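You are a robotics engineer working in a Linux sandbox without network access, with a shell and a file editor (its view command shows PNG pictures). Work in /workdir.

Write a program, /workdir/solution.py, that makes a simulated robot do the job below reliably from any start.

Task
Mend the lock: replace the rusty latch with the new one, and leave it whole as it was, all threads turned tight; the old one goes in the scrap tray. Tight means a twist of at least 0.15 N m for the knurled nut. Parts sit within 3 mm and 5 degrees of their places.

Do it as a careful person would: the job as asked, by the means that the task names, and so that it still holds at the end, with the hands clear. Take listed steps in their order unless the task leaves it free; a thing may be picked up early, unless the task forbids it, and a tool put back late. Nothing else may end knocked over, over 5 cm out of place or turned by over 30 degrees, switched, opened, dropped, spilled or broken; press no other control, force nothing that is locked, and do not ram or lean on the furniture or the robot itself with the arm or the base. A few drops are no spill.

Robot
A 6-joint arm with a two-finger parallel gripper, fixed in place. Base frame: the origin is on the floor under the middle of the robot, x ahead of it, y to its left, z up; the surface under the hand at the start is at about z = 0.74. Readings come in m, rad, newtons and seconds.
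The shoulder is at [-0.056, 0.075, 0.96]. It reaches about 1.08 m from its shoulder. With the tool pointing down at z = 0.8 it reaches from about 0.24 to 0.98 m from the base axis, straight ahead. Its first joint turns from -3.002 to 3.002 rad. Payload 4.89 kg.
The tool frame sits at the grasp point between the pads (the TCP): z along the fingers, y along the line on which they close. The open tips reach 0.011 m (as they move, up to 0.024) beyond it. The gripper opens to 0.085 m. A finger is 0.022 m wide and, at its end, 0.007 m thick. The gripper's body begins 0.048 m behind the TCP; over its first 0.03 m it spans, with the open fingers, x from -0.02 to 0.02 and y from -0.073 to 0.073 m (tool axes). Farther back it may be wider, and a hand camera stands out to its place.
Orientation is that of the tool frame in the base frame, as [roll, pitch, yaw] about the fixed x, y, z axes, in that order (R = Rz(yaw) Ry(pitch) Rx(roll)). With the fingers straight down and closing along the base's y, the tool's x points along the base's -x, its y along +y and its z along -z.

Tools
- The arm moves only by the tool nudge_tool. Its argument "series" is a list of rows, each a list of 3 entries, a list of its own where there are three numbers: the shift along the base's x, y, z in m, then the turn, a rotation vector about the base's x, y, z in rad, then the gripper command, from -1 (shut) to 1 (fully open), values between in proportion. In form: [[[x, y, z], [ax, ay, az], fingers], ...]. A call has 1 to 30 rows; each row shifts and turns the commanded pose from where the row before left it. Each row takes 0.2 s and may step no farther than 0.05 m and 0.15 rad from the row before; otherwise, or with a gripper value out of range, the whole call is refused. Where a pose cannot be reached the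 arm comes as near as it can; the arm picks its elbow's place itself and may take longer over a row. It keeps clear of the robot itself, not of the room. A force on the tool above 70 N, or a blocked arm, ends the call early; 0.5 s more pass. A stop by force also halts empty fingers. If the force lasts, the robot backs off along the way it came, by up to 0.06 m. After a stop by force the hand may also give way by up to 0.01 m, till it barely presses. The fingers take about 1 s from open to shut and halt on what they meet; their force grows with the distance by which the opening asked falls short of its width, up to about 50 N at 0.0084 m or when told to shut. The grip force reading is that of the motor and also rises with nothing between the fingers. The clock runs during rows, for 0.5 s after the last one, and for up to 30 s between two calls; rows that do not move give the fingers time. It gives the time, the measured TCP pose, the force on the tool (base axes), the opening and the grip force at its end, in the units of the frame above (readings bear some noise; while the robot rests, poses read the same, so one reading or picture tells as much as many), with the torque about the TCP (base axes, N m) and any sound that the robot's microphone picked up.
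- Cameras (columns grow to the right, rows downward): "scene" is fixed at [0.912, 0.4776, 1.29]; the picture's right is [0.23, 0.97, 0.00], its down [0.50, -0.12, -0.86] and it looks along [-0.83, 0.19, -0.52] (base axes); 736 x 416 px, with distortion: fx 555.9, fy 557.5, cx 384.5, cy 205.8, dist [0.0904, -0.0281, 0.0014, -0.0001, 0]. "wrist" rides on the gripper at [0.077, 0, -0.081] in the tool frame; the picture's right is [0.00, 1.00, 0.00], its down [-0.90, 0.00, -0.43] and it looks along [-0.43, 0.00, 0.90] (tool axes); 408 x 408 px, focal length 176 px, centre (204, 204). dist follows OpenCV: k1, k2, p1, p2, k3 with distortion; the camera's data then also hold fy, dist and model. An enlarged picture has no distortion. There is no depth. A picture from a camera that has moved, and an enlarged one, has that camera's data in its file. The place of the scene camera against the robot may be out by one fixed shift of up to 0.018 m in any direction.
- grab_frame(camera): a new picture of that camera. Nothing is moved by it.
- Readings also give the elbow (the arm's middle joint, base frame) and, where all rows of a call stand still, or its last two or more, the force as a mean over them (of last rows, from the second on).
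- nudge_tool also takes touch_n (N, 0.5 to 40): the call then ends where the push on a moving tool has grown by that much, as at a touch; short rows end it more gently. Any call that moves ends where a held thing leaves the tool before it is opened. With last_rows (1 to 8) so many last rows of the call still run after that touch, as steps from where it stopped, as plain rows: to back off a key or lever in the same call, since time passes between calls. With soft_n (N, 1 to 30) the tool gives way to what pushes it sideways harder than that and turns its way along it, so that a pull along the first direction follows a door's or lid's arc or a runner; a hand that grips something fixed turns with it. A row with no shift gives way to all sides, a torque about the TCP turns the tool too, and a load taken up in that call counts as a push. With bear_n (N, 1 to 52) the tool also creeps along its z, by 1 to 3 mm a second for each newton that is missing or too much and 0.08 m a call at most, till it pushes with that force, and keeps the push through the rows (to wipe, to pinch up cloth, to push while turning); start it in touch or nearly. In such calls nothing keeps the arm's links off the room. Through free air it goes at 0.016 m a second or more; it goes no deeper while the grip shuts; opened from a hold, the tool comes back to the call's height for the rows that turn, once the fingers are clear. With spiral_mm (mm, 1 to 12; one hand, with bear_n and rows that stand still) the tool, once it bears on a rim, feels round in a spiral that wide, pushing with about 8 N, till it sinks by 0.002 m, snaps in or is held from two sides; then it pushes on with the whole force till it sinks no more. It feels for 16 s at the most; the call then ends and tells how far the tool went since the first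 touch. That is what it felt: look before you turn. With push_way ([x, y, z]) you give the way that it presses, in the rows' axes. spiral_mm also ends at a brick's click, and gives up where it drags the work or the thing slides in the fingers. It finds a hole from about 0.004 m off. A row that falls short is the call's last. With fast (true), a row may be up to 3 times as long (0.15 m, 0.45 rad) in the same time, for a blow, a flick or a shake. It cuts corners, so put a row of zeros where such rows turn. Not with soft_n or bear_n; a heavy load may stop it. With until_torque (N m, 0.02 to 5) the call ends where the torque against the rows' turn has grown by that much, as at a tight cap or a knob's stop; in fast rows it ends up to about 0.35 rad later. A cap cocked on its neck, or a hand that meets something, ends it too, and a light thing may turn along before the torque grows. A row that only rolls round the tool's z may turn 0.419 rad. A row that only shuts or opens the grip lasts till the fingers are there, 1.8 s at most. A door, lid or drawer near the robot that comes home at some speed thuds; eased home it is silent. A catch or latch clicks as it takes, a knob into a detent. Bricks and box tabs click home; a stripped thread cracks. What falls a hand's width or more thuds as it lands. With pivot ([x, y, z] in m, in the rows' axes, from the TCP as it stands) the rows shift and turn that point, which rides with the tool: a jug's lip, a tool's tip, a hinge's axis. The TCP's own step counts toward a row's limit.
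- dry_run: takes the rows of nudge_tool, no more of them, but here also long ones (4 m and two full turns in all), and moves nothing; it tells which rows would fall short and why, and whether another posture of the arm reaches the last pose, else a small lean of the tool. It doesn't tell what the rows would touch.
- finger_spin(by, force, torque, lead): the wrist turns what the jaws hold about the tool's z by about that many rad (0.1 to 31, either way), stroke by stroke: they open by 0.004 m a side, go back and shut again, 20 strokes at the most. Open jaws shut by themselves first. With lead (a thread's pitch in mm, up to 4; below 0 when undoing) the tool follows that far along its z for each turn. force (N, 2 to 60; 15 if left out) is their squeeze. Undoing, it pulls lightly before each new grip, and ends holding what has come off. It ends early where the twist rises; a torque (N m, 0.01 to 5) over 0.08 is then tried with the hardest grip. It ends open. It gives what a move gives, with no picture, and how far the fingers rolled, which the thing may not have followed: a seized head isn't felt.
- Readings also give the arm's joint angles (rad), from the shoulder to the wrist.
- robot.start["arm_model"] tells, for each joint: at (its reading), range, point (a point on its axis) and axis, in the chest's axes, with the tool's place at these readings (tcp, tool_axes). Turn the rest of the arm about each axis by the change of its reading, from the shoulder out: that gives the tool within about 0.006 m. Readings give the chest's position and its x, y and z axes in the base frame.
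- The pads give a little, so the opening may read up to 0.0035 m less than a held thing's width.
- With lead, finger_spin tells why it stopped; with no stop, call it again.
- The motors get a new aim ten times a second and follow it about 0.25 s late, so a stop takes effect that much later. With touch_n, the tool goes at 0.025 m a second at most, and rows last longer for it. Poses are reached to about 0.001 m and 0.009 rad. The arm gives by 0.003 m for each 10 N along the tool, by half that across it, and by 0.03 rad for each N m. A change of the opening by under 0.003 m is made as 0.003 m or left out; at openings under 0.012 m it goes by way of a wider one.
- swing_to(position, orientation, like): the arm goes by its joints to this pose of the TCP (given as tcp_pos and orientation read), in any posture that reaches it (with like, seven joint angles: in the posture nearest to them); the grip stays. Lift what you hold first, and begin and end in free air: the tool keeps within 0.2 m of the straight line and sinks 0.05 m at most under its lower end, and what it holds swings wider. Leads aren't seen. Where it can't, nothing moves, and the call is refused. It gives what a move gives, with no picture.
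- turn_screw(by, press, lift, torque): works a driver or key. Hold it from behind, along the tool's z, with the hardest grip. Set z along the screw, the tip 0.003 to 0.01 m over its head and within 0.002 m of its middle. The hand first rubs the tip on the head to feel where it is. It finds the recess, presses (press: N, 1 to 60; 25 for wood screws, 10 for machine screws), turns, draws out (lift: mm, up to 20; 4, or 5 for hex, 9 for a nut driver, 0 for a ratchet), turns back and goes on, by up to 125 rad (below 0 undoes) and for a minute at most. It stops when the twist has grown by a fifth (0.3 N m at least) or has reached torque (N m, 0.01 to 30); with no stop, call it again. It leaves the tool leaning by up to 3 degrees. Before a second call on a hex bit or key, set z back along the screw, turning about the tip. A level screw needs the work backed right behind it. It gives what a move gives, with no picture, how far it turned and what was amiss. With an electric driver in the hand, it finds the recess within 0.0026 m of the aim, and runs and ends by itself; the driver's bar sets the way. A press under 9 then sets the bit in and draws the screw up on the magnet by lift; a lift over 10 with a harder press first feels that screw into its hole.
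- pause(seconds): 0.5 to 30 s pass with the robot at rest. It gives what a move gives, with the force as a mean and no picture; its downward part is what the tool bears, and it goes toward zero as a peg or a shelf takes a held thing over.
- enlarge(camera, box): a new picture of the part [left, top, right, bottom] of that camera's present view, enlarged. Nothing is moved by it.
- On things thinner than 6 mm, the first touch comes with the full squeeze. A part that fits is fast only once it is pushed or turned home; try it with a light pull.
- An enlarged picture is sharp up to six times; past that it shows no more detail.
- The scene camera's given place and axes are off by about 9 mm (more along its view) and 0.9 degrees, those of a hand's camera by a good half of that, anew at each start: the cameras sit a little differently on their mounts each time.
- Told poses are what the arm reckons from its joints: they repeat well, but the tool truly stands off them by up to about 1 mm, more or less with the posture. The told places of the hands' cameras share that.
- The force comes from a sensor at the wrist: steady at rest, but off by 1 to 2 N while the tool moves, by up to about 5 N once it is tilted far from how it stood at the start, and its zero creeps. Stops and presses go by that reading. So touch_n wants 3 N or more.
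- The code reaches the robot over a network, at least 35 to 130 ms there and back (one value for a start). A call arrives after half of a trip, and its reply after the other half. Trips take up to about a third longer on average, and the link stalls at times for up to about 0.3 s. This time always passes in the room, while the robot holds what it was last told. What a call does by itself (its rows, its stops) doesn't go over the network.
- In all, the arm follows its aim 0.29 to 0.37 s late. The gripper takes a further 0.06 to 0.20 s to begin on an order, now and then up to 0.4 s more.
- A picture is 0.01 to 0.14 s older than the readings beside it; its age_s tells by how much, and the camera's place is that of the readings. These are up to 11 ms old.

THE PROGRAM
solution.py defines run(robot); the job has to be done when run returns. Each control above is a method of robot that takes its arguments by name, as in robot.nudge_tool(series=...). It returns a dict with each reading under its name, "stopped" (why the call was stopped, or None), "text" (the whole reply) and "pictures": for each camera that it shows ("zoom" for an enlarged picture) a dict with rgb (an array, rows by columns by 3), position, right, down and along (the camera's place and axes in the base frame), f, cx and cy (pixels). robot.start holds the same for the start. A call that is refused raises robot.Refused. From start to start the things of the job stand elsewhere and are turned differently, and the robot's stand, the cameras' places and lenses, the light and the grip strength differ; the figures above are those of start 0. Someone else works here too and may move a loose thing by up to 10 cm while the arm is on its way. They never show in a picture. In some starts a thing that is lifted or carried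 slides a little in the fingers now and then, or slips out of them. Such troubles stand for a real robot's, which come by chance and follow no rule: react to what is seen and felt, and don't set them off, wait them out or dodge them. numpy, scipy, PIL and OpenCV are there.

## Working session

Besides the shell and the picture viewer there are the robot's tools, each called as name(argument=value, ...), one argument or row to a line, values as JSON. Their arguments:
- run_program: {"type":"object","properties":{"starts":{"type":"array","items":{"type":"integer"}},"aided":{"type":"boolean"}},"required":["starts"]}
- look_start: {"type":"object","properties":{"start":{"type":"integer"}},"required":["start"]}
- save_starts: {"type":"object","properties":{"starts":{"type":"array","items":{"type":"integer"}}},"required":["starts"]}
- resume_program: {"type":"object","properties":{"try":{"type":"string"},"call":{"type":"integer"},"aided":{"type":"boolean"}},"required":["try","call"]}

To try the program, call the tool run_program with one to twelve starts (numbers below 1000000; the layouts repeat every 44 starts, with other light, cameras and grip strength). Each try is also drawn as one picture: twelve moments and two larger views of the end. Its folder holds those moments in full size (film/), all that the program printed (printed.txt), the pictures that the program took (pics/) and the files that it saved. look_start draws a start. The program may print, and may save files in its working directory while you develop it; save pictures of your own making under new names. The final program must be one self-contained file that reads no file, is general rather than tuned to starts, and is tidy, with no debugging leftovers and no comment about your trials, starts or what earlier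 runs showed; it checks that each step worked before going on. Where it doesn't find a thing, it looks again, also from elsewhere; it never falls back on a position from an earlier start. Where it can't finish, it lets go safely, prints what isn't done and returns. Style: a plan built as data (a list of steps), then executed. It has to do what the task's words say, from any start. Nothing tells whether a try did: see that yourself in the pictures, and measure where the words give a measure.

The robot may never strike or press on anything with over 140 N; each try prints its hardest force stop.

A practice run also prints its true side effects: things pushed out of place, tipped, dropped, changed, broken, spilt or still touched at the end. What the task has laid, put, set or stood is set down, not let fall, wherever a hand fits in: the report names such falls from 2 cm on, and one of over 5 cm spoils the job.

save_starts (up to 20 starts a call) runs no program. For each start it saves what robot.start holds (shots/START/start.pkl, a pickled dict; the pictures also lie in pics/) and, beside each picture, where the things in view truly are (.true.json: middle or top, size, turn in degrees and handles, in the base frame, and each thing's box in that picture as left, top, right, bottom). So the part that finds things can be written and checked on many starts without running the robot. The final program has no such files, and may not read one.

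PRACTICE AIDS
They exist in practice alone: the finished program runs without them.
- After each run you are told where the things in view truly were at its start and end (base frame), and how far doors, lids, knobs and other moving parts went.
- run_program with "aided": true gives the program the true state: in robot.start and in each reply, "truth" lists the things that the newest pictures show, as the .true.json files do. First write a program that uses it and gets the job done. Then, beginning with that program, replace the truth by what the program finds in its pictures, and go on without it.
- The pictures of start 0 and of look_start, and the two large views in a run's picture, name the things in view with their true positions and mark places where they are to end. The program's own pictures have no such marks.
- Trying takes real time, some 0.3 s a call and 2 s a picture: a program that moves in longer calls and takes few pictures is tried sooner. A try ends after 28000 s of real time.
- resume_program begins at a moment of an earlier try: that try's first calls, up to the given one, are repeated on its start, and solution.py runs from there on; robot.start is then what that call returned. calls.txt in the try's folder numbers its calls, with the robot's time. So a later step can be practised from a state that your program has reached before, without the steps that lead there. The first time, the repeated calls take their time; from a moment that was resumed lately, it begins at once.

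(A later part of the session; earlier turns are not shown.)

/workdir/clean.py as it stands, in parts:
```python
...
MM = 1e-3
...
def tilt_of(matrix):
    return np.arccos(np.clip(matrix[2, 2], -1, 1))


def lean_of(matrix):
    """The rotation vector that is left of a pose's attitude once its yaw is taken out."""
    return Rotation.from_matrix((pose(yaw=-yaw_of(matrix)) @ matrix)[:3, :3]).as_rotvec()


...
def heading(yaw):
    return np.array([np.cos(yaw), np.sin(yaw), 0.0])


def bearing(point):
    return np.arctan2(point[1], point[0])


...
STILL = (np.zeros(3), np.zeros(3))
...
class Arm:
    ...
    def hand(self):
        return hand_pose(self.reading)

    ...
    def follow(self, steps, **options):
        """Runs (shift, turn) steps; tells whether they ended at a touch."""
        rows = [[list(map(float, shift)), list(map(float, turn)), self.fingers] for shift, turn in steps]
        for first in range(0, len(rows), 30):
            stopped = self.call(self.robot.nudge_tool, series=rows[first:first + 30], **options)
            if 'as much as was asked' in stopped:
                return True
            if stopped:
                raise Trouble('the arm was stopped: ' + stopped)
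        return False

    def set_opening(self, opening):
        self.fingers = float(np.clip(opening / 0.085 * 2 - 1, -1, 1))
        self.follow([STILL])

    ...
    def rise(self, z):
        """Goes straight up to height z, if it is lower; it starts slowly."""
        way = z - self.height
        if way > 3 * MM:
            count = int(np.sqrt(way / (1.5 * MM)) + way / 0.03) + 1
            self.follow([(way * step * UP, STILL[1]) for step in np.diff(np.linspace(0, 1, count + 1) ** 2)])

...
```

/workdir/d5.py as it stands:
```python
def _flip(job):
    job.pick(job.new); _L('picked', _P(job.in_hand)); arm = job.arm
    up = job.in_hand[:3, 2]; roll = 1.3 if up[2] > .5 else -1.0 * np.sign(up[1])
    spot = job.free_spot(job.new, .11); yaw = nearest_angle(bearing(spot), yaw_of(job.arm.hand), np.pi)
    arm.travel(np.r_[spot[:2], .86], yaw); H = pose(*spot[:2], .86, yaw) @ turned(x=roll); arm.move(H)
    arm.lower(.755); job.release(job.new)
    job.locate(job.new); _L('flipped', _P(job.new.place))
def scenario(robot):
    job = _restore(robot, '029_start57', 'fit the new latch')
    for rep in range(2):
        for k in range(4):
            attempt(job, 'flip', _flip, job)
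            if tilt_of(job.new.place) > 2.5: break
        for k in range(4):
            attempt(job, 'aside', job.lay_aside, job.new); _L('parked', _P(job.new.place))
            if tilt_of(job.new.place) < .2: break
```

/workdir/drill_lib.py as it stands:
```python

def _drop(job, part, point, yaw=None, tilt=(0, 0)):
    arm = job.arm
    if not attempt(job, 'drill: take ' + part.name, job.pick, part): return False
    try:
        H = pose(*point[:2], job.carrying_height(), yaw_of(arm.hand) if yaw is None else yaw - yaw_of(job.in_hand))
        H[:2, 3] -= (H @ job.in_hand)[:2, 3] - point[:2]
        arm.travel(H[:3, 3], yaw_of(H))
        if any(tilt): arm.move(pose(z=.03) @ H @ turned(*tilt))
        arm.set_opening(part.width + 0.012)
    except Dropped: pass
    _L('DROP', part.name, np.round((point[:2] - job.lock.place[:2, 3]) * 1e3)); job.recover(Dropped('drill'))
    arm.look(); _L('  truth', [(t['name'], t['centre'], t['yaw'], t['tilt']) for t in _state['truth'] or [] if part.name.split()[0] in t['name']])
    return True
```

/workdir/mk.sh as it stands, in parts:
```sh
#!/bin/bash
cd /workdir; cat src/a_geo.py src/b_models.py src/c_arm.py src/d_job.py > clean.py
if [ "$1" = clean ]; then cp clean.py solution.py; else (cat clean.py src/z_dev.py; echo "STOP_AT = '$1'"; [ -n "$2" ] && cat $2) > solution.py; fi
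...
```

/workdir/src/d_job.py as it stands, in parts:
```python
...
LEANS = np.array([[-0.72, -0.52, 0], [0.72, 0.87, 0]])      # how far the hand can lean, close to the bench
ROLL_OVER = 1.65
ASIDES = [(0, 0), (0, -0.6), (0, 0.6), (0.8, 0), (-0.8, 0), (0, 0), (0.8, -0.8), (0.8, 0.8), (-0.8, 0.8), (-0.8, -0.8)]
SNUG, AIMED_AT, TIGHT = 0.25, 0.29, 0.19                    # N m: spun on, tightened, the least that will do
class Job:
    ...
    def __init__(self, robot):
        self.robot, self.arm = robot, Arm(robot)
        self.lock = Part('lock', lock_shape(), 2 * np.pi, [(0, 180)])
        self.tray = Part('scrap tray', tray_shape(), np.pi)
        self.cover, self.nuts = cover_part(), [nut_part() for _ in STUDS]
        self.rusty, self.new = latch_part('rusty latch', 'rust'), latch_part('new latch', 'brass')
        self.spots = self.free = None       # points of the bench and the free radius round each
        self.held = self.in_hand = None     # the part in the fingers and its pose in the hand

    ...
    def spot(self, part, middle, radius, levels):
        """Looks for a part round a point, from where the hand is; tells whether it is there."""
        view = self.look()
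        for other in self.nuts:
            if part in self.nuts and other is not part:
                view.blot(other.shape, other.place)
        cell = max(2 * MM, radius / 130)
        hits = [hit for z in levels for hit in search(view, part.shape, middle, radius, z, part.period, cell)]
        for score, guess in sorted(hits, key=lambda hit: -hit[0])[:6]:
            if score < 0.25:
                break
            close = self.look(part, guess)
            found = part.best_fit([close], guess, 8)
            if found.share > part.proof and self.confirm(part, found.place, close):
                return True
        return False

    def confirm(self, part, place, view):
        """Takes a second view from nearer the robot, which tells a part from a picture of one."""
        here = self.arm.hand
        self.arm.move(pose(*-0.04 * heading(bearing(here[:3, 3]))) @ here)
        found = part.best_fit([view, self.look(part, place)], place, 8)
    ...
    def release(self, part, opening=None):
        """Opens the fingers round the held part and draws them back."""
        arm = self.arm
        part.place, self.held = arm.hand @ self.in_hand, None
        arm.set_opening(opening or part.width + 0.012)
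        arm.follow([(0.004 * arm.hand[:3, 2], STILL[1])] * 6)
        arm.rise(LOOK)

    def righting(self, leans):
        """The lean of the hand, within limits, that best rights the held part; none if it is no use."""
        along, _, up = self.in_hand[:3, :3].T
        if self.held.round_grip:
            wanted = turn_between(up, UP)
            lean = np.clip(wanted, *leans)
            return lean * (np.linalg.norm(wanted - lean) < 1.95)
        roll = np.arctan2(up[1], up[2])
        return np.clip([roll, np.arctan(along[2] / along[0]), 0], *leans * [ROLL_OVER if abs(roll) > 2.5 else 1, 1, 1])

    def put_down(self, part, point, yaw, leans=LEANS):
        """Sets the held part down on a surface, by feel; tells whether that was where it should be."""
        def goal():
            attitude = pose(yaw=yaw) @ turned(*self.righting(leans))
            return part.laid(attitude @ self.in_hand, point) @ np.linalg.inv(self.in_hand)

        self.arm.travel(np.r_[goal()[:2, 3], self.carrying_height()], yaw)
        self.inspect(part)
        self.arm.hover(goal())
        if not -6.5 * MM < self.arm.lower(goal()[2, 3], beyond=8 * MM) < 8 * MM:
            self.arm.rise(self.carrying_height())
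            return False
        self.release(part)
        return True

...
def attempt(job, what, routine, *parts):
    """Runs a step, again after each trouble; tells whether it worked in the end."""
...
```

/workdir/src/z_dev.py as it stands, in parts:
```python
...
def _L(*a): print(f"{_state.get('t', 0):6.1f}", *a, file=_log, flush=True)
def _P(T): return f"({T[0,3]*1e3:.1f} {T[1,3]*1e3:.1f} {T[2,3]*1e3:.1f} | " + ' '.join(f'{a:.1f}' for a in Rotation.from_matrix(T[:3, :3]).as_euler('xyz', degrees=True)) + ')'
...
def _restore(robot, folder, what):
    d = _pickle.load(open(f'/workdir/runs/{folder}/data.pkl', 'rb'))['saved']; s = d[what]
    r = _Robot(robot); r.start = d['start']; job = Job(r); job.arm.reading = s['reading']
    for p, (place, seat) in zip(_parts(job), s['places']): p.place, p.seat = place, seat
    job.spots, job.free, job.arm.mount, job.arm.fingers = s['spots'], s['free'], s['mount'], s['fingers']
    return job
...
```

```bash
cd /workdir; sed 's/nudge_tool //; s/stopped in row \([0-9]*\): the force on the tool changed.*/TOUCH\1/; s/new latch //' runs/037_start57/log.txt | grep -v "align\|search\|spot\|confirm\|picked\|flipped\|parked" | grep -v "\] *$" | cut -c1-150
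```

```text
   0.0 STEP aside call 0 cpu 1
1067.2   fit#0 locate [0, 1] 0.00 (615.9 453.8 749.3 | 90.2 -0.6 -145.7)  T[0.296, 0.562, 0.747] 40.0 177
1106.4   fit#16 locate [20, 21] 0.99 (295.8 561.8 755.3 | 178.1 -2.5 40.7)  T[0.296, 0.562, 0.747] 40.0 177
1127.9   fit#17 inspect [23] 0.91 (632.9 446.2 823.9 | -179.9 -6.2 36.8) hand (-4.8 0.1 -17.9 | 180.0 -6.1 -0.0) T[0.632, 0.446, 0.819] 37.0 177
1141.5     51 [609.8 484.  775.4] w 0.0101 F [0.2, -2.4, -0.9] TOUCH19
1142.6     52 [610. 484. 775.] w 0.0101 F [0.7, -2.1, -0.6] TOUCH3
1154.2   fit#18 inspect [24] 0.85 (104.6 610.1 828.5 | 179.5 -7.3 78.0) hand (-4.6 -0.0 -18.9 | 180.0 -7.0 0.0) T[0.104, 0.609, 0.825] 78.0 177
1168.1     59 [104.6 615.1 775.2] w 0.0101 F [0.4, -2.2, 1.6] TOUCH21
1169.2     60 [104.5 615.  775.3] w 0.0101 F [0.2, -2.6, 1.4] TOUCH3
1180.9   fit#19 inspect [25] 0.86 (44.0 703.5 829.4 | 179.8 -7.3 84.7) hand (-4.6 0.0 -19.4 | -180.0 -7.6 0.0) T[0.043, 0.703, 0.826] 85.0 178
1195.2     67 [ 90.7 705.2 775.6] w 0.0101 F [-1.1, -2.9, -0.6] TOUCH22
1196.2     68 [ 90.6 705.2 775.8] w 0.0101 F [-0.5, -2.9, -1.3] TOUCH2
1208.0   fit#20 inspect [26] 0.88 (39.0 601.5 831.0 | -179.9 -7.8 88.3) hand (-4.6 0.0 -19.3 | -180.0 -7.6 0.0) T[0.039, 0.601, 0.827] 88.0 177
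1221.9     75 [ 39.  606.3 775.9] w 0.0101 F [0.0, -2.1, -3.0] TOUCH21
1223.0     76 [ 38.9 606.5 776. ] w 0.0101 F [0.2, -2.3, -2.8] TOUCH2
1225.7 TROUBLE no place for the was found on the bench
1234.6   fit#21 inspect [27] 0.84 (20.0 785.8 830.5 | -180.0 -7.8 90.1) hand (-4.6 0.0 -19.5 | -180.0 -7.7 0.0) T[0.02, 0.785, 0.827] 90.0 177
1248.5     83 [ 19.3 791.4 775.9] w 0.0101 F [0.1, -2.2, -3.2] TOUCH21
1249.7     84 [ 19.7 791.6 775.7] w 0.0101 F [-0.1, -4.4, 2.5] TOUCH3
1261.3   fit#22 inspect [28] 0.87 (-18.6 691.3 830.7 | -179.9 -7.5 93.8) hand (-4.6 0.0 -19.2 | -180.0 -7.5 0.0) T[-0.019, 0.69, 0.827] 94.0 177
1275.3     91 [-18.7 697.2 774.8] w 0.0101 F [1.5, -0.4, -4.6] TOUCH21
1276.2     92 [-19.4 696.7 775.4] w 0.0101 F [-1.2, -3.4, 1.6] TOUCH1
1287.8   fit#23 inspect [29] 0.92 (725.9 409.5 830.1 | -179.9 -8.0 31.1) hand (-4.5 0.1 -19.7 | -180.0 -7.9 -0.0) T[0.724, 0.409, 0.827] 31.0 177
1301.8     99 [730.1 412.3 775.4] w 0.0101 F [-4.2, -0.1, 2.8] TOUCH22
1302.9     100 [730.  412.2 775.4] w 0.0101 F [-2.9, -2.5, 5.9] TOUCH2
1314.5   fit#24 inspect [30] 0.85 (699.2 511.4 831.4 | -179.8 -7.3 37.9) hand (-4.7 0.1 -19.4 | -180.0 -7.7 -0.0) T[0.698, 0.511, 0.828] 38.0 178
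1328.6     107 [703.5 514.8 775.6] w 0.0101 F [-0.6, -0.8, -2.9] TOUCH22
1329.6     108 [703.8 514.9 775.3] w 0.0101 F [-2.7, -1.5, -0.7] TOUCH2
1332.4 TROUBLE no place for the was found on the bench
1341.3   fit#25 inspect [31] 0.82 (111.4 794.9 831.5 | -179.8 -7.5 83.6) hand (-4.6 -0.0 -19.0 | 180.0 -7.5 0.0) T[0.111, 0.794, 0.828] 84.0 177
1355.5     115 [ 62.3 805.6 776.1] w 0.0101 F [0.2, -2.6, -0.4] TOUCH21
1356.2     116 [ 62.6 805.7 775.8] w 0.0101 F [-0.3, -1.9, -0.7] TOUCH1
1368.1   fit#26 inspect [32] 0.90 (123.7 535.0 830.8 | 179.9 -7.5 74.8) hand (-4.7 0.0 -19.0 | 180.0 -7.3 0.0) T[0.123, 0.535, 0.827] 75.0 177
1382.1     123 [124.7 540.2 775.1] w 0.0101 F [-0.7, -2.5, 0.9] TOUCH22
1383.1     124 [124.4 540.1 775.1] w 0.0101 F [0.8, -1.3, 0.8] TOUCH2
1394.8   fit#27 inspect [33] 0.91 (554.6 425.7 831.9 | 179.8 -4.9 35.5) hand (-5.1 0.1 -17.6 | 180.0 -4.8 -0.0) T[0.554, 0.426, 0.825] 36.0 177
1408.7     131 [558.6 429.5 775.1] w 0.0101 F [0.1, -2.9, 0.2] TOUCH21
1409.8     132 [558.8 429.6 775.1] w 0.0101 F [0.2, -2.6, -0.3] TOUCH3
1421.5   fit#28 inspect [34] 0.88 (319.3 597.1 828.1 | -180.0 -5.1 59.5) hand (-5.1 0.1 -17.6 | 180.0 -5.1 -0.0) T[0.319, 0.597, 0.822] 60.0 177
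1435.2     139 [322.2 603.  775.7] w 0.0101 F [0.4, -1.9, -0.7] TOUCH20
1436.3     140 [322.  602.3 775.3] w 0.0101 F [0.1, -2.3, -1.1] TOUCH3
1439.0 TROUBLE no place for the was found on the bench
1447.9   fit#29 inspect [35] 0.86 (48.3 552.2 828.3 | -180.0 -4.8 82.5) hand (-4.6 0.1 -18.1 | 180.0 -4.9 -0.0) T[0.048, 0.551, 0.822] 83.0 177
1462.0     147 [ 47.8 557.3 774.6] w 0.0101 F [-0.5, -2.4, 1.3] TOUCH22
1463.1     148 [ 48.3 557.1 774.4] w 0.0101 F [0.7, -2.4, 1.1] TOUCH3
1474.8   fit#30 inspect [36] 0.95 (600.0 547.1 829.4 | -179.8 -5.0 40.5) hand (-5.3 0.2 -17.4 | 180.0 -4.7 -0.0) T[0.599, 0.547, 0.823] 41.0 176
1488.5     155 [605.6 550.9 775. ] w 0.0101 F [0.2, -2.5, 0.2] TOUCH20
1489.6     156 [605.7 551.  774.7] w 0.0101 F [0.2, -3.3, 0.2] TOUCH3
1501.2   fit#31 inspect [37] 0.96 (170.1 620.1 828.5 | 179.5 -5.6 72.4) hand (-5.1 0.1 -17.6 | 180.0 -5.2 -0.0) T[0.17, 0.62, 0.822] 72.0 176
1515.0     163 [171.4 626.3 774.9] w 0.0101 F [-0.1, -2.6, -0.1] TOUCH20
1516.1     164 [171.3 626.  775. ] w 0.0101 F [0.3, -2.4, -0.4] TOUCH3
1527.8   fit#32 inspect [38] 0.90 (104.0 676.9 828.2 | 179.7 -4.9 79.2) hand (-5.1 0.1 -17.8 | 180.0 -4.8 -0.0) T[0.104, 0.676, 0.822] 79.0 177
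1541.6     171 [105.1 682.7 774.9] w 0.0101 F [0.0, -2.8, 1.9] TOUCH20
1542.6     172 [104.9 682.4 774.8] w 0.0101 F [-0.5, -2.5, 1.3] TOUCH2
1545.4 TROUBLE no place for the was found on the bench
1554.3   fit#33 inspect [39] 0.91 (632.4 417.3 828.0 | 179.8 -5.0 31.4) hand (-4.8 0.1 -18.1 | 180.0 -5.1 -0.0) T[0.631, 0.417, 0.822] 31.0 177
1568.2     179 [636.5 421.2 775.6] w 0.0101 F [-0.6, -3.2, 0.6] TOUCH21
1569.4     180 [636.4 421.  775.3] w 0.0101 F [0.1, -2.7, 0.1] TOUCH3
1581.0   fit#34 inspect [40] 0.88 (773.6 426.9 828.0 | 179.9 -5.1 27.6) hand (-4.9 0.1 -18.0 | 180.0 -5.1 -0.0) T[0.772, 0.427, 0.822] 28.0 177
1594.8     187 [777.6 429.6 775. ] w 0.0101 F [-0.7, -3.7, 1.6] TOUCH20
1595.9     188 [777.5 430.1 775.1] w 0.0101 F [0.0, -3.6, -0.8] TOUCH3
1607.6   fit#35 inspect [41] 0.90 (48.2 639.7 828.2 | 179.8 -5.1 83.6) hand (-4.9 0.1 -18.1 | 180.0 -5.0 -0.0) T[0.048, 0.639, 0.822] 84.0 177
1621.4     195 [ 47.7 645.2 774.2] w 0.0101 F [-0.3, -1.5, 0.7] TOUCH21
1622.5     196 [ 47.6 644.9 774.4] w 0.0101 F [-1.1, -3.0, 0.6] TOUCH2
1634.2   fit#36 inspect [42] 0.86 (553.0 512.5 827.7 | -179.7 -5.5 40.7) hand (-4.8 0.1 -18.3 | 180.0 -5.3 -0.0) T[0.552, 0.512, 0.822] 41.0 177
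1647.7     203 [556.4 515.8 784.6] w 0.0101 F [0.6, -2.9, -0.9] TOUCH19
1648.8     204 [556.5 516.2 783.5] w 0.0101 F [0.3, -3.0, -1.1] TOUCH3
1651.4 TROUBLE no place for the was found on the bench
1660.3   fit#37 inspect [43] 0.97 (313.8 412.8 829.7 | 179.8 -4.6 49.9) hand (-5.3 0.2 -17.7 | 180.0 -4.9 -0.0) T[0.313, 0.412, 0.823] 50.0 177
1674.2     211 [316.7 417.6 775.2] w 0.0101 F [0.8, -2.5, -0.8] TOUCH21
1675.3     212 [316.6 417.1 775. ] w 0.0101 F [0.6, -3.0, -0.8] TOUCH2
1687.0   fit#38 inspect [44] 0.99 (-66.8 566.3 827.9 | 180.0 -5.3 94.2) hand (-5.1 0.0 -18.0 | 180.0 -5.3 0.0) T[-0.067, 0.566, 0.822] 94.0 177
1700.7     219 [-67.2 572.7 774.7] w 0.0101 F [0.6, -2.0, -0.2] TOUCH20
1701.8     220 [-67.4 572.6 774.8] w 0.0101 F [1.1, -2.3, 1.8] TOUCH3
1713.5   fit#39 inspect [45] 1.00 (87.7 744.2 827.2 | -179.8 -5.8 81.4) hand (-5.6 0.1 -19.5 | -180.0 -5.9 -0.0) T[0.087, 0.744, 0.82] 81.0 176
1726.3     227 [135.8 743.8 792.3] w 0.0101 F [0.1, -3.3, -2.3] TOUCH16
1727.4     228 [135.9 744.  792.2] w 0.0101 F [0.1, -3.0, -2.9] TOUCH2
1738.9   fit#40 inspect [46] 1.00 (39.7 665.1 829.1 | -179.8 -6.8 88.6) hand (-5.5 0.0 -19.9 | 180.0 -6.4 0.0) T[0.039, 0.665, 0.823] 89.0 175
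1750.5     235 [ -9.4 672.  809.8] w 0.0 F [0.3, -1.8, 0.0] stopped in row 11: the held thing left the tool; the commanded pose is 
1750.5 TROUBLE it left the fingers
1768.8   fit#41 locate [47, 48] 0.07 (-2.0 662.9 755.8 | 89.4 1.9 -90.2)  T[0.009, 0.663, 0.747] 46.0 177
1783.7   fit#44 locate [52, 53] 0.98 (9.6 662.2 755.6 | -180.0 -2.4 46.6)  T[0.009, 0.663, 0.747] 46.0 177
1804.2   fit#45 inspect [55] 1.00 (35.4 663.4 827.0 | 179.8 -2.8 88.6) hand (-5.9 0.1 -15.1 | 180.0 -2.8 -0.0) T[0.035, 0.664, 0.818] 89.0 177
1818.0     269 [ -5.8 671.  774.6] w 0.0101 F [0.9, -2.6, 1.0] TOUCH20
1819.2     270 [ -5.6 671.4 773.8] w 0.0101 F [0.6, -1.7, 1.0] TOUCH3
1830.8   fit#46 inspect [56] 0.84 (172.3 498.0 821.8 | 179.9 -7.4 68.7) hand (-4.4 0.0 -19.7 | 180.0 -7.2 0.0) T[0.171, 0.497, 0.818] 69.0 177
1844.5     277 [169.5 503.2 775.1] w 0.0101 F [-0.4, -2.4, 0.6] TOUCH20
1845.5     278 [169.5 503.3 775.1] w 0.0101 F [0.4, -2.9, 0.5] TOUCH2
1857.2   fit#47 inspect [57] 0.83 (313.7 645.3 830.1 | -179.7 -8.1 62.1) hand (-4.3 -0.0 -20.4 | 180.0 -8.0 0.0) T[0.313, 0.645, 0.827] 62.0 177
1870.2     285 [315.7 649.9 798. ] w 0.0101 F [1.2, -3.5, -0.2] TOUCH16
1871.3     286 [315.6 650.  797.8] w 0.0101 F [0.9, -2.8, 0.2] TOUCH2
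1882.8   fit#48 inspect [58] 0.86 (662.8 495.3 831.0 | -179.9 -8.3 35.1) hand (-4.2 0.1 -20.7 | -180.0 -8.2 -0.0) T[0.661, 0.495, 0.828] 35.0 177
1896.9     293 [694.5 457.3 776. ] w 0.0101 F [0.1, -1.4, -2.4] TOUCH22
1897.8     294 [694.5 457.4 775.6] w 0.0101 F [-1.3, -1.2, -0.7] TOUCH2
1900.6 TROUBLE no place for the was found on the bench
1909.5   fit#49 inspect [59] 0.85 (-17.9 839.2 832.5 | 179.9 -8.1 93.1) hand (-4.4 -0.0 -20.1 | 180.0 -7.7 0.0) T[-0.018, 0.838, 0.829] 93.0 177
1923.7     301 [-18.  843.5 775.9] w 0.0101 F [1.1, -2.1, -1.0] TOUCH21
1924.7     302 [-17.8 844.5 776. ] w 0.0101 F [0.6, -3.3, -0.7] TOUCH2
1931.7     304 [107.  653.6 851.7] w 0.0 F [1.2, -1.0, -0.5] stopped in row 18: the held thing left the tool; the commanded pose is 
1931.7 STEP aside call 304 cpu 18
1936.6 TROUBLE it is no longer in the fingers
1945.8   fit#50 locate [60, 61] 0.00 (312.6 556.7 750.9 | 89.4 0.2 61.0)  T[0.039, 0.656, 0.748] 34.0 0
1970.9   fit#62 locate [75, 76] 0.98 (39.8 656.0 740.0 | 0.3 -0.0 33.8)  T[0.039, 0.656, 0.748] 34.0 0
1992.2   fit#63 inspect [78] 1.00 (304.7 559.3 810.9 | -0.3 -0.8 33.6) hand (-5.9 0.1 -25.5 | -0.0 -0.8 -0.0) T[0.304, 0.559, 0.819] 34.0 1
1998.8     348 [309.7 563.6 766.6] w 0.0101 F [1.2, -0.7, 1.0] TOUCH23
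2008.8   fit#64 locate [79, 80] 0.97 (305.0 559.8 739.6 | -0.5 -0.6 33.8)  T[0.305, 0.56, 0.748] 34.0 0
2008.8 STEP flip call 356 cpu 26
2012.3   fit#65 locate [81, 82] 0.92 (305.3 560.2 738.8 | 0.1 -0.9 33.8)  T[0.305, 0.56, 0.748] 34.0 0
2048.2     373 [299.7 560.5 784. ] w 0.0101 F [0.4, -2.7, -3.2] TOUCH21
2049.3     374 [299.5 560.5 783.5] w 0.0101 F [0.2, -2.9, -2.7] TOUCH2
2067.5   fit#66 locate [84, 85] 0.40 (266.6 570.3 762.6 | -91.3 1.7 -114.9)  T[0.27, 0.569, 0.747] 67.0 177
2080.8   fit#69 locate [89, 90] 0.97 (270.2 568.8 755.7 | 179.5 -2.9 67.4)  T[0.27, 0.569, 0.747] 67.0 177
2080.8 STEP aside call 395 cpu 29
2084.2   fit#70 locate [91, 92] 0.99 (270.2 568.7 755.5 | 179.4 -2.9 67.3)  T[0.27, 0.569, 0.747] 67.0 177
2104.4   fit#71 inspect [95] 0.99 (317.2 552.0 827.4 | -179.9 -2.6 61.8) hand (-5.9 0.1 -14.8 | 180.0 -2.9 0.0) T[0.317, 0.553, 0.819] 62.0 178
2118.0     414 [283.3 576.5 774.9] w 0.0101 F [0.6, -2.1, 0.7] TOUCH20
2119.1     415 [283.4 576.5 774.4] w 0.0101 F [1.2, -3.2, 0.3] TOUCH2
2130.6   fit#72 inspect [96] 0.85 (509.6 399.0 822.3 | -179.8 -6.9 36.2) hand (-4.2 0.1 -19.5 | -180.0 -7.1 -0.0) T[0.508, 0.399, 0.819] 36.0 178
2144.4     422 [538.2 366.1 771.4] w 0.0101 F [0.2, -2.0, -2.9] TOUCH21
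2145.8     423 [538.2 366.2 771.2] w 0.0101 F [-0.7, -2.1, -0.4] TOUCH4
2163.5   fit#73 locate [97, 98] 0.89 (511.7 382.6 755.9 | -177.7 -2.6 28.4)  T[0.512, 0.383, 0.747] 28.0 177
2163.5 STEP aside call 432 cpu 31
2167.7   fit#74 locate [99, 100] 0.98 (511.8 382.8 755.1 | 179.4 -2.9 28.3)  T[0.512, 0.383, 0.747] 28.0 177
2186.2   fit#75 inspect [102] 0.88 (533.3 366.4 822.9 | -179.9 -7.9 36.2) hand (-3.7 0.1 -19.8 | -180.0 -7.7 -0.0) T[0.532, 0.366, 0.82] 36.0 177
2200.1     449 [538.2 365.7 771.4] w 0.0101 F [-0.3, -2.1, -1.1] TOUCH21
2201.5     450 [538.1 365.8 771. ] w 0.0101 F [-0.5, -2.0, -1.3] TOUCH4
2219.7   fit#76 locate [103, 104] 0.97 (513.0 385.4 755.2 | 179.9 -2.8 38.0)  T[0.513, 0.386, 0.747] 38.0 177
2219.7 STEP aside call 459 cpu 33
2223.6   fit#77 locate [105, 106] 0.94 (513.0 385.3 755.6 | 179.4 -2.7 38.0)  T[0.513, 0.386, 0.747] 38.0 177
2242.2   fit#78 inspect [108] 0.92 (533.0 365.6 824.3 | -179.6 -5.1 35.9) hand (-5.1 0.1 -18.1 | 180.0 -5.1 -0.0) T[0.532, 0.365, 0.819] 36.0 177
2255.7     476 [510.4 405.  778.2] w 0.0101 F [0.7, -4.0, 1.5] TOUCH18
2256.8     477 [510.4 404.7 778.1] w 0.0101 F [1.8, -4.2, 1.3] TOUCH2
2268.4   fit#79 inspect [109] 0.84 (-16.1 725.3 829.1 | 180.0 -4.8 89.1) hand (-4.8 0.0 -17.6 | 180.0 -4.6 -0.0) T[-0.016, 0.724, 0.823] 89.0 177
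2282.4     484 [-16.3 730.7 774.9] w 0.0101 F [0.4, -3.3, 0.2] TOUCH22
2283.5     485 [-15.8 730.8 774.8] w 0.0101 F [0.6, -2.6, -1.1] TOUCH2
2295.2   fit#80 inspect [110] 0.84 (364.8 602.4 828.1 | 179.9 -4.7 56.7) hand (-4.5 0.2 -17.8 | 180.0 -4.6 -0.0) T[0.364, 0.602, 0.822] 57.0 178
2308.8     492 [367.9 606.6 776.5] w 0.0101 F [1.4, -3.8, 0.7] TOUCH20
2309.9     493 [367.8 606.4 776.3] w 0.0101 F [1.3, -4.0, 1.0] TOUCH3
2321.6   fit#81 inspect [111] 0.79 (629.3 591.5 828.5 | 179.6 -4.6 41.9) hand (-4.6 0.1 -18.0 | 180.0 -4.7 -0.0) T[0.628, 0.591, 0.823] 42.0 178
2335.0     500 [632.  595.2 783.1] w 0.0101 F [0.6, -3.4, 0.4] TOUCH19
2336.1     501 [632.1 595.5 783. ] w 0.0101 F [1.3, -4.2, 0.6] TOUCH2
2338.7 TROUBLE no place for the was found on the bench
2347.6   fit#82 inspect [112] 0.87 (11.9 833.8 828.9 | -179.9 -4.9 87.2) hand (-4.8 0.1 -17.7 | 180.0 -4.6 0.0) T[0.011, 0.833, 0.823] 87.0 177
2361.4     508 [ 10.9 839.  775.3] w 0.0101 F [0.3, -2.5, -0.1] TOUCH21
2362.6     509 [ 11.  839.5 775.2] w 0.0101 F [0.8, -2.7, 0.2] TOUCH3
2374.3   fit#83 inspect [113] 0.87 (-62.5 627.0 827.9 | -179.8 -4.1 93.5) hand (-4.7 0.0 -17.7 | 180.0 -4.3 0.0) T[-0.063, 0.626, 0.822] 93.0 178
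2387.9     516 [-63.5 632.5 775.5] w 0.0101 F [0.7, -3.2, -0.1] TOUCH20
2389.1     517 [-63.7 632.8 775.3] w 0.0101 F [0.3, -2.5, 0.5] TOUCH3
2398.2     519 [129.7 571.  846.2] w 0.0 F [1.5, -1.1, 0.4] stopped in row 29: the held thing left the tool; the commanded pose is 
2398.2 TROUBLE it left the fingers
2408.1   fit#84 locate [114, 115] 0.00 (136.3 569.6 751.4 | 90.0 -0.6 -105.1)  T[0.185, 0.544, 0.747] 102.0 177
2422.3   fit#87 locate [119, 120] 0.99 (185.7 543.9 755.3 | 179.6 -2.9 102.0)  T[0.185, 0.544, 0.747] 102.0 177
2442.1   fit#88 inspect [122] 0.82 (200.5 560.6 823.1 | -179.9 -7.7 72.3) hand (-3.6 0.0 -20.3 | 180.0 -7.7 0.0) T[0.2, 0.56, 0.82] 72.0 177
2455.8     552 [156.5 577.1 776.5] w 0.0101 F [0.8, -3.5, -0.6] TOUCH19
2456.8     553 [156.5 576.9 776.3] w 0.0101 F [0.5, -3.5, -0.4] TOUCH2
2468.9   fit#89 inspect [123] 0.84 (-16.9 546.0 830.0 | 180.0 -8.2 88.8) hand (-3.5 -0.0 -20.5 | -180.0 -8.1 0.0) T[-0.017, 0.545, 0.827] 89.0 177
2482.8     560 [ 30.8 549.6 776.5] w 0.0101 F [0.4, -4.4, -1.1] TOUCH21
2483.9     561 [ 30.4 548.5 776.3] w 0.0101 F [-0.1, -4.0, -1.8] TOUCH3
2495.8   fit#90 inspect [124] 0.92 (484.7 579.2 830.4 | 180.0 -6.7 52.1) hand (-3.8 0.1 -20.8 | -180.0 -6.5 -0.0) T[0.484, 0.579, 0.825] 52.0 176
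2509.3     568 [486.7 583.1 784.3] w 0.0101 F [0.1, -2.8, -2.0] TOUCH19
2510.4     569 [486.8 582.9 784.3] w 0.0101 F [0.3, -2.6, -1.6] TOUCH2
2521.9   fit#91 inspect [125] 1.00 (445.5 579.6 830.9 | -179.9 -6.3 54.7) hand (-4.4 0.1 -19.6 | -180.0 -6.1 -0.0) T[0.445, 0.58, 0.824] 55.0 176
2535.2     576 [446.9 583.4 787.2] w 0.0101 F [0.1, -2.8, -2.2] TOUCH18
2536.3     577 [447.  583.4 787. ] w 0.0101 F [0.4, -2.6, -1.3] TOUCH3
2538.8 TROUBLE no place for the was found on the bench
2547.7   fit#92 inspect [126] 0.90 (394.1 356.9 828.6 | -179.6 -6.1 44.6) hand (-3.8 0.1 -20.2 | 180.0 -6.0 -0.0) T[0.393, 0.357, 0.823] 45.0 176
2561.6     584 [360.9 395.6 775.9] w 0.0101 F [1.0, -3.9, 0.0] TOUCH21
2562.8     585 [361.1 395.2 775.6] w 0.0101 F [1.5, -4.4, 2.8] TOUCH3
2574.7   fit#93 inspect [127] 0.88 (106.0 832.9 828.9 | 180.0 -5.9 80.9) hand (-4.2 0.1 -19.9 | 180.0 -6.0 0.0) T[0.105, 0.833, 0.823] 81.0 176
2588.7     592 [106.4 838.7 775.3] w 0.0101 F [1.1, -3.4, 0.0] TOUCH22
2589.8     593 [105.5 838.5 775.2] w 0.0101 F [-0.1, -1.6, 3.2] TOUCH3
2601.7   fit#94 inspect [128] 0.97 (318.5 558.7 829.6 | 179.9 -6.0 58.0) hand (-4.2 0.2 -20.0 | -180.0 -6.3 -0.0) T[0.318, 0.559, 0.823] 58.0 176
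2615.5     600 [363.2 537.3 778.4] w 0.0101 F [0.2, -3.5, -1.2] TOUCH20
2616.5     601 [363.2 537.3 778.3] w 0.0101 F [0.1, -3.4, -1.9] TOUCH2
2628.2   fit#95 inspect [129] 0.94 (76.0 756.3 829.8 | -180.0 -6.1 85.8) hand (-4.2 0.1 -20.0 | 180.0 -5.9 -0.0) T[0.076, 0.756, 0.823] 86.0 176
2642.2     608 [ 26.8 763.3 775.6] w 0.0101 F [0.5, -3.5, -0.1] TOUCH22
2643.3     609 [ 26.6 763.  775.7] w 0.0101 F [0.8, -3.1, 2.1] TOUCH2
2646.1     610 [ 26.4 762.7 849.3] w 0.0 F [0.9, -3.3, 0.7] stopped in row 10: the held thing left the tool; the commanded pose is 
2646.1 TROUBLE it left the fingers
2662.0   fit#96 locate [130, 131] 0.16 (14.5 765.9 752.1 | 83.8 3.6 86.9)  T[-0.004, 0.759, 0.747] 111.0 177
2676.3   fit#99 locate [135, 136] 0.98 (-3.0 758.7 755.7 | 179.2 -2.9 111.3)  T[-0.004, 0.759, 0.747] 111.0 177
2695.7   fit#100 inspect [138] 1.00 (71.7 755.1 827.9 | -179.8 -2.5 86.0) hand (-5.2 0.1 -14.8 | -180.0 -2.6 0.0) T[0.072, 0.756, 0.819] 86.0 178
2709.4     643 [ 72.3 761.3 774.2] w 0.0101 F [1.1, -4.9, 0.9] TOUCH20
2710.4     644 [ 72.4 761.6 774.1] w 0.0101 F [0.6, -3.6, -0.2] TOUCH2
2721.9   fit#101 inspect [139] 0.83 (740.6 466.3 826.1 | -179.7 -1.8 33.2) hand (-3.3 0.1 -15.5 | 180.0 -1.9 -0.0) T[0.739, 0.466, 0.818] 33.0 178
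2735.6     651 [718.5 502.4 774.3] w 0.0101 F [1.6, -3.5, 0.9] TOUCH20
2736.8     652 [718.4 502.2 774.1] w 0.0101 F [1.2, -3.9, 0.5] TOUCH3
2748.4   fit#102 inspect [140] 0.85 (542.3 465.6 826.1 | -179.9 -1.9 38.7) hand (-3.1 0.1 -15.8 | 180.0 -2.0 -0.0) T[0.541, 0.465, 0.819] 39.0 178
2762.1     659 [545.  468.4 774.8] w 0.0101 F [1.7, -3.7, 0.5] TOUCH20
2763.3     660 [545.2 468.8 774.3] w 0.0101 F [1.4, -4.3, 2.9] TOUCH3
2774.9   fit#103 inspect [141] 0.82 (150.4 657.6 827.9 | 179.8 -1.1 75.2) hand (-3.5 0.0 -14.6 | 180.0 -1.0 0.0) T[0.15, 0.657, 0.819] 75.0 177
2788.6     667 [151.7 661.4 774.6] w 0.0101 F [0.6, -2.9, -0.2] TOUCH20
2789.7     668 [150.8 661.6 773.9] w 0.0101 F [0.7, -2.7, 0.3] TOUCH3
2792.4 TROUBLE no place for the was found on the bench
2801.3   fit#104 inspect [142] 0.76 (-64.2 741.8 827.0 | 180.0 -1.0 93.0) hand (-3.4 0.0 -14.6 | 180.0 -0.9 -0.0) T[-0.064, 0.741, 0.818] 93.0 178
2813.4     675 [-64.3 746.3 803.6] w 0.0101 F [0.7, -2.8, -0.7] TOUCH12
2814.5     676 [-64.6 745.4 802.9] w 0.0101 F [0.9, -2.7, -0.9] TOUCH2
2821.1     678 [  6.6 584.1 842.7] w 0.0 F [1.2, -1.3, 0.9] stopped in row 19: the held thing left the tool; the commanded pose is 
2821.1 TROUBLE it left the fingers
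2834.4   fit#105 locate [143, 144] 0.00 (14.3 584.0 751.1 | 89.7 -0.3 -95.2)  T[0.106, 0.591, 0.748] 103.0 0
2848.2   fit#108 locate [148, 149] 0.98 (106.1 590.4 740.0 | -0.2 -0.3 103.4)  T[0.106, 0.591, 0.748] 103.0 0
2867.9   fit#109 inspect [151] 1.00 (103.9 510.2 810.8 | -0.2 0.2 103.4) hand (-5.2 0.1 -26.4 | -0.0 0.1 -0.0) T[0.104, 0.511, 0.82] 103.0 0
2874.7     710 [102.8 515.2 766.1] w 0.0101 F [1.8, -1.9, 1.3] TOUCH25
2885.1   fit#110 locate [152, 153] 0.96 (104.6 510.0 740.1 | -0.2 0.0 103.6)  T[0.104, 0.51, 0.748] 103.0 0
2885.1 STEP flip call 718 cpu 46
2888.7   fit#111 locate [154, 155] 0.96 (104.3 509.9 739.7 | -0.6 -0.5 103.6)  T[0.104, 0.51, 0.748] 103.0 0
2924.6     735 [102.9 508.4 783.6] w 0.0101 F [0.4, -3.5, -2.8] TOUCH21
2925.6     736 [103.3 508.4 783.4] w 0.0101 F [0.4, -3.5, -2.3] TOUCH2
2944.4   fit#112 locate [157, 158] 0.13 (96.2 502.6 774.5 | 90.3 0.3 -101.8)  T[0.093, 0.506, 0.751] 88.0 90
2957.8   fit#115 locate [162, 163] 0.98 (102.2 505.4 751.4 | -89.9 -0.5 88.3)  T[0.093, 0.506, 0.751] 88.0 90
2957.8 STEP flip call 757 cpu 50
2961.4   fit#116 locate [164, 165] 0.93 (102.2 505.7 750.8 | -90.8 -1.0 88.3)  T[0.093, 0.506, 0.751] 88.0 90
2995.5     774 [104.7 507.9 766.5] w 0.0109 F [1.5, -2.2, 1.9] TOUCH26
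2996.7     775 [104.5 508.1 766.5] w 0.0109 F [1.3, -2.5, 2.0] TOUCH3
3013.4   fit#117 locate [167, 168] 0.99 (111.4 500.0 755.6 | -178.0 -2.8 81.0)  T[0.111, 0.501, 0.747] 81.0 177
3013.4 STEP seat call 784 cpu 52
3017.9   fit#118 locate [169, 170] 0.99 (111.3 500.4 754.7 | -179.9 -3.1 81.0)  T[0.111, 0.501, 0.747] 81.0 177
3032.7     795 [111.9 506.1 792.9] w 0.0 F [1.6, -1.4, 0.1] stopped in row 8: the held thing left the tool; the commanded pose is  
3032.7 TROUBLE it left the fingers
3044.0   fit#119 locate [172, 173] 0.99 (111.9 499.8 755.4 | 180.0 -3.3 80.7)  T[0.112, 0.501, 0.747] 80.0 177
3063.0   fit#120 inspect [175] 0.92 (83.5 514.8 824.4 | 179.9 -6.4 78.8) hand (-4.8 0.1 -18.6 | -180.0 -6.4 -0.0) T[0.083, 0.514, 0.82] 79.0 177
3076.5     816 [126.8 509.6 775.8] w 0.0101 F [0.7, -4.5, -2.3] TOUCH19
3077.6     817 [126.8 509.8 775.7] w 0.0101 F [-0.5, -4.5, -0.7] TOUCH2
3084.1 TROUBLE it left the fingers
3096.3   fit#121 locate [176, 177] 0.06 (176.7 473.5 750.0 | 89.3 -1.0 -109.7)  T[0.139, 0.49, 0.751] 131.0 90
3111.9   fit#124 locate [181, 182] 0.96 (145.8 495.7 750.8 | -90.2 -0.7 131.3)  T[0.139, 0.49, 0.751] 131.0 90
3133.3   fit#125 inspect [184] 1.00 (251.6 458.5 822.8 | -90.0 0.3 63.5) hand (-5.8 -5.3 -19.4 | -90.0 0.1 -0.0) T[0.244, 0.463, 0.822] 64.0 90
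3144.6     850 [249.3 466.8 766.8] w 0.0109 F [1.5, -2.3, 0.5] TOUCH25
3158.7   fit#126 locate [185, 186] 0.45 (246.2 463.0 744.6 | 91.7 1.8 -113.6)  T[0.242, 0.464, 0.748] 64.0 0
3172.1   fit#129 locate [190, 191] 0.99 (242.2 463.8 740.1 | -0.7 -0.1 64.2)  T[0.242, 0.464, 0.748] 64.0 0
3175.7   fit#130 locate [192, 193] 0.99 (242.2 464.0 739.7 | -0.5 -0.5 64.2)  T[0.242, 0.464, 0.748] 64.0 0
3192.6     883 [244.1 469.1 788.6] w 0.0 F [1.5, -1.9, 0.8] stopped in row 8: the held thing left the tool; the commanded pose is  
3192.6 TROUBLE it left the fingers
3203.7   fit#131 locate [196, 197] 0.96 (241.0 464.3 740.2 | -1.0 0.1 72.5)  T[0.24, 0.465, 0.748] 72.0 0
3226.2   fit#132 inspect [199] 1.00 (477.5 719.3 809.9 | 0.3 0.0 0.1) hand (-4.8 0.2 -26.9 | -0.0 -0.2 -0.0) T[0.477, 0.719, 0.819] 0.0 0
3236.6     909 [481.  718.5 787.9] w 0.0101 F [2.0, -2.2, 1.8] TOUCH14
3247.1   fit#133 locate [203, 204] 0.89 (476.4 718.9 761.7 | -0.1 2.2 0.2)  T[0.476, 0.719, 0.769] 0.0 0
```

```bash
cd /workdir; python3 - <<'EOF'
p='src/d_job.py'; s=open(p).read()
old=s[s.index("        roll = np.arctan2(up[1], up[2])"):s.index("    def put_down(")]
new='''        roll, pitch = np.arctan2(up[1], up[2]), np.arctan(along[2] / along[0])
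        farther = 1.5 if abs(roll) > 2.5 else 1         # to tip a latch off its back
        return np.clip([roll, pitch, 0], *leans * [farther, 1, 1])

'''
s=s.replace(old,new).replace("ROLL_OVER = 1.65\n","")
s=s.replace('''            return False
        self.release(part)
        return True
''','''            return False
        if tilt_of(self.arm.hand) > 1:      # the lower finger needs room to open
            self.arm.rise(self.arm.height + 5 * MM)
        self.release(part)
        return True
''')
open(p,'w').write(s)
EOF
cat > d6.py <<'EOF'
def scenario(robot):
    job = _restore(robot, '036_start57', 'aside'); so = job.arm.set_opening
    def f(o):
        so(o)
        if tilt_of(job.arm.hand) > .9: _L('opened F', job.arm.reading['ft_force'], job.arm.height)
    job.arm.set_opening = f
    for rep in range(3):
        for k in range(3):
            attempt(job, 'aside', job.lay_aside, job.new); _L('parked', _P(job.new.place))
            if tilt_of(job.new.place) < 2.5: break
        if rep == 2: break
        for k in range(2):
            attempt(job, 'flip', _flip, job)
            if tilt_of(job.new.place) > 2.5: break
    attempt(job, 'seat', job.seat, job.new); _L('parked', _P(job.new.place))
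EOF
(cat drill_lib.py; sed -n '1,7p' d5.py; cat d6.py) > /tmp/x.py; ./mk.sh '' /tmp/x.py
```

```text
(no output)
```

resume_program(
  try="036_start57",
  call=402,
  aided=true,
)

```text
start 57: the program ran to its end; ended at 1848 s after 436 calls; force stops 0; side effects: none; picture: runs/038_start57/film.png
truly, at the start (base frame, m): new latch middle [0.255, 0.584, 0.748], turned 65.0 degrees; lock cover middle [0.455, 0.7, 0.794], turned 0.0 degrees; knurled nut middle [0.408, 0.672, 0.791], turned 0.0 degrees; knurled nut middle [0.499, 0.697, 0.791], turned 0.0 degrees; rusty latch middle [0.476, 0.719, 0.769], turned 0.0 degrees; scrap tray top [0.268, 0.754, 0.744], turned -171.0 degrees
truly, at the end (base frame, m): new latch middle [0.476, 0.719, 0.769], turned 0.0 degrees; lock cover middle [0.435, 0.48, 0.752], turned 0.0 degrees; knurled nut middle [0.53, 0.572, 0.746], turned 136.0 degrees; knurled nut middle [0.303, 0.483, 0.746], turned -56.0 degrees; rusty latch middle [0.27, 0.755, 0.752], turned 9.0 degrees; scrap tray top [0.268, 0.754, 0.744], turned -171.0 degrees; shank middle [0.653, 0.69, 0.779], turned 0.0 degrees; scrap tray middle [0.268, 0.754, 0.751], turned -171.0 degrees; parts board middle [0.705, 0.74, 0.767], turned 0.0 degrees; leather sole middle [0.705, 0.799, 0.779], turned 0.0 degrees; cork filler middle [0.759, 0.691, 0.762], turned 0.0 degrees; leaflet middle [0.186, 0.972, 0.873], turned -6.0 degrees
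Trouble while trying to aside: it left the fingers
Trouble while trying to seat: it left the fingers
Trouble while trying to seat: it left the fingers
```

```bash
cd /workdir; sed 's/nudge_tool //; s/stopped in row \([0-9]*\): the force on the tool changed.*/TOUCH\1/; s/new latch //' runs/038_start57/log.txt | grep "parked\|flipped\|opened\|TOUCH\|TROUBLE" | cut -c1-100 | head -40
```

```text
1141.2     51 [611.  485.4 767. ] w 0.0101 F [0.2, -2.0, 0.9] TOUCH28
1143.8 opened F [0.3, -1.9, 0.1] 0.7722
1149.8 opened F [0.2, -1.8, 0.1] 0.8497
1159.6 parked (623.2 455.3 755.0 | -179.0 -4.1 43.5)
1199.6     82 [637.3 447.2 767.7] w 0.0101 F [-0.6, -0.4, -1.3] TOUCH27
1202.0 opened F [-0.7, -0.5, -2.0] 0.7727
1208.0 opened F [-0.6, -0.7, -2.4] 0.8503
1231.6 parked (616.1 460.4 751.9 | -90.5 -0.2 36.8)
1268.8     121 [619.7 460.3 768. ] w 0.0109 F [1.1, -1.3, 0.2] TOUCH26
1269.9     122 [619.8 460.3 768. ] w 0.0109 F [1.3, -1.6, 0.7] TOUCH2
1271.2 opened F [0.6, -2.4, 2.4] 0.7688
1277.5 opened F [1.0, -1.6, -0.2] 0.8501
1286.7 flipped (621.7 447.5 755.7 | 179.7 -2.7 39.6)
1305.7 TROUBLE it left the fingers
1351.2     165 [610.3 484.8 767.7] w 0.0101 F [1.2, -2.4, 0.9] TOUCH26
1353.9 opened F [0.6, -2.8, -0.1] 0.7727
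1360.0 opened F [0.8, -2.4, 0.1] 0.8498
1383.1 parked (635.0 438.3 751.9 | -91.1 -0.1 37.2)
1419.9     204 [620.5 459.7 767.8] w 0.0109 F [0.4, -2.0, 0.7] TOUCH26
1421.1     205 [619.8 459.4 767.6] w 0.0109 F [0.6, -2.0, 1.3] TOUCH3
1422.2 opened F [0.8, -3.0, 2.6] 0.7681
1428.5 opened F [0.6, -2.2, 0.2] 0.8501
1437.7 flipped (621.8 445.3 755.6 | -179.8 -2.7 37.2)
1475.7     233 [610.6 484.1 767.2] w 0.0101 F [0.9, -3.0, 1.1] TOUCH27
1478.2 opened F [0.7, -2.9, 0.4] 0.7718
1484.2 opened F [0.8, -2.6, 0.5] 0.8499
1494.0 parked (621.8 455.9 755.6 | 179.2 -2.7 36.9)
1532.3     262 [610.6 484.8 767.2] w 0.0101 F [1.1, -2.8, 1.6] TOUCH27
1534.8 opened F [0.6, -2.7, 0.2] 0.7722
1540.8 opened F [0.7, -2.5, 0.2] 0.8505
1550.6 parked (622.1 455.9 755.8 | 179.5 -2.8 34.6)
1587.4     289 [610.8 484.6 767. ] w 0.0101 F [0.7, -2.8, 1.3] TOUCH27
1589.7 opened F [0.5, -2.7, 0.4] 0.7719
1595.7 opened F [0.4, -2.6, 0.4] 0.8495
1605.5 parked (622.5 457.2 755.0 | 179.4 -3.5 46.8)
1642.7     316 [610.9 483.7 767. ] w 0.0101 F [1.0, -2.8, 0.9] TOUCH26
1645.2 opened F [0.5, -2.7, 0.5] 0.7721
1651.2 opened F [0.6, -2.7, 0.2] 0.8507
1682.3 TROUBLE it left the fingers
1726.5     362 [637.2 447.3 767.2] w 0.0101 F [-0.4, -1.6, -1.7] TOUCH27
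```

```bash
cd /workdir; python3 - <<'EOF'
p='src/d_job.py'; s=open(p).read()
s=s.replace("farther = 1.5 if","farther = 1.42 if")
s=s.replace('''        if tilt_of(self.arm.hand) > 1:      # the lower finger needs room to open
            self.arm.rise(self.arm.height + 5 * MM)
''','''        if abs(lean_of(self.arm.hand)[0]) > 0.9:        # the upper finger draws the latch over as it leaves
            self.arm.set_opening(part.width + 6 * MM)
            self.arm.follow([(3 * MM * heading(bearing(self.arm.hand[:3, 2])), STILL[1])] * 6)
''')
open(p,'w').write(s)
EOF
sed -i 's/range(3):$/range(4):/; s/rep == 2/rep == 3/' d6.py
(cat drill_lib.py; sed -n '1,7p' d5.py; cat d6.py) > /tmp/x.py; ./mk.sh '' /tmp/x.py
```

```text
(no output)
```

resume_program(
  try="036_start57",
  call=402,
  aided=true,
)

```text
start 57: the program ran to its end; ended at 2049 s after 568 calls; force stops 0; side effects: none; picture: runs/039_start57/film.png
truly, at the start (base frame, m): new latch middle [0.255, 0.584, 0.748], turned 65.0 degrees; lock cover middle [0.455, 0.7, 0.794], turned 0.0 degrees; knurled nut middle [0.408, 0.672, 0.791], turned 0.0 degrees; knurled nut middle [0.499, 0.697, 0.791], turned 0.0 degrees; rusty latch middle [0.476, 0.719, 0.769], turned 0.0 degrees; scrap tray top [0.268, 0.754, 0.744], turned -171.0 degrees
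truly, at the end (base frame, m): new latch middle [0.476, 0.719, 0.769], turned 1.0 degrees; lock cover middle [0.436, 0.48, 0.752], turned 0.0 degrees; knurled nut middle [0.521, 0.579, 0.746], turned 138.0 degrees; knurled nut middle [0.303, 0.483, 0.746], turned -56.0 degrees; rusty latch middle [0.27, 0.755, 0.752], turned 9.0 degrees; scrap tray top [0.268, 0.754, 0.744], turned -171.0 degrees; shank middle [0.653, 0.69, 0.779], turned 0.0 degrees; scrap tray middle [0.268, 0.754, 0.751], turned -171.0 degrees; parts board middle [0.705, 0.74, 0.767], turned 0.0 degrees; leather sole middle [0.705, 0.799, 0.779], turned 0.0 degrees; cork filler middle [0.759, 0.691, 0.762], turned 0.0 degrees; leaflet middle [0.186, 0.972, 0.873], turned -6.0 degrees
Trouble while trying to flip: it left the fingers
Trouble while trying to flip: it left the fingers
Trouble while trying to aside: it left the fingers
Trouble while trying to aside: it left the fingers
Trouble while trying to aside: it left the fingers
Trouble while trying to flip: it left the fingers
Trouble while trying to aside: it left the fingers
Trouble while trying to aside: it left the fingers
Trouble while trying to flip: it left the fingers
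```

```bash
cd /workdir; sed 's/nudge_tool //; s/stopped in row \([0-9]*\): the force on the tool changed.*/TOUCH\1/; s/new latch //' runs/039_start57/log.txt | grep "parked\|flipped\|opened\|TROUBLE" | grep -v " 0.8[45]" | cut -c1-100 | head -40
```

```text
1142.0 opened F [0.8, -1.8, 1.4] 0.7674
1145.1 opened F [0.1, -2.2, 2.9] 0.7677
1160.7 parked (606.9 478.1 751.5 | 89.5 0.2 38.0)
1183.4 TROUBLE it left the fingers
1231.9 TROUBLE it left the fingers
1298.8 opened F [1.6, -2.2, 2.7] 0.7665
1327.6 flipped (615.5 454.4 751.6 | 89.0 0.5 41.2)
1366.8 opened F [-1.6, -0.4, 0.0] 0.7687
1382.2 flipped (608.3 464.9 755.5 | 179.4 -2.9 35.5)
1417.0 TROUBLE it left the fingers
1421.0 opened F [0.6, -2.3, 1.1] 0.7745
1469.2 TROUBLE it left the fingers
1510.3 TROUBLE it left the fingers
1577.9 parked (172.0 607.4 740.0 | -1.0 0.0 2.1)
1604.0 TROUBLE it left the fingers
1667.3 opened F [1.3, -3.0, 3.1] 0.7679
1682.9 flipped (620.6 449.9 755.4 | -179.2 -3.0 40.7)
1705.5 TROUBLE it left the fingers
1746.4 TROUBLE it left the fingers
1796.6 opened F [1.3, -2.6, 1.6] 0.7671
1799.7 opened F [1.8, -3.3, 2.5] 0.7674
1815.3 parked (607.4 475.8 751.4 | 90.9 -0.1 38.3)
1833.2 TROUBLE it left the fingers
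1881.2 opened F [-0.3, -0.3, 0.4] 0.7675
1896.8 flipped (609.0 463.5 755.4 | 179.1 -3.0 36.1)
1934.8 opened F [1.3, -2.9, 1.9] 0.7669
1937.9 opened F [1.6, -2.7, 3.3] 0.7674
1953.5 parked (607.8 475.9 751.5 | 90.5 0.2 38.4)
2048.6 parked (476.4 719.0 761.4 | 0.4 0.4 0.6)
```

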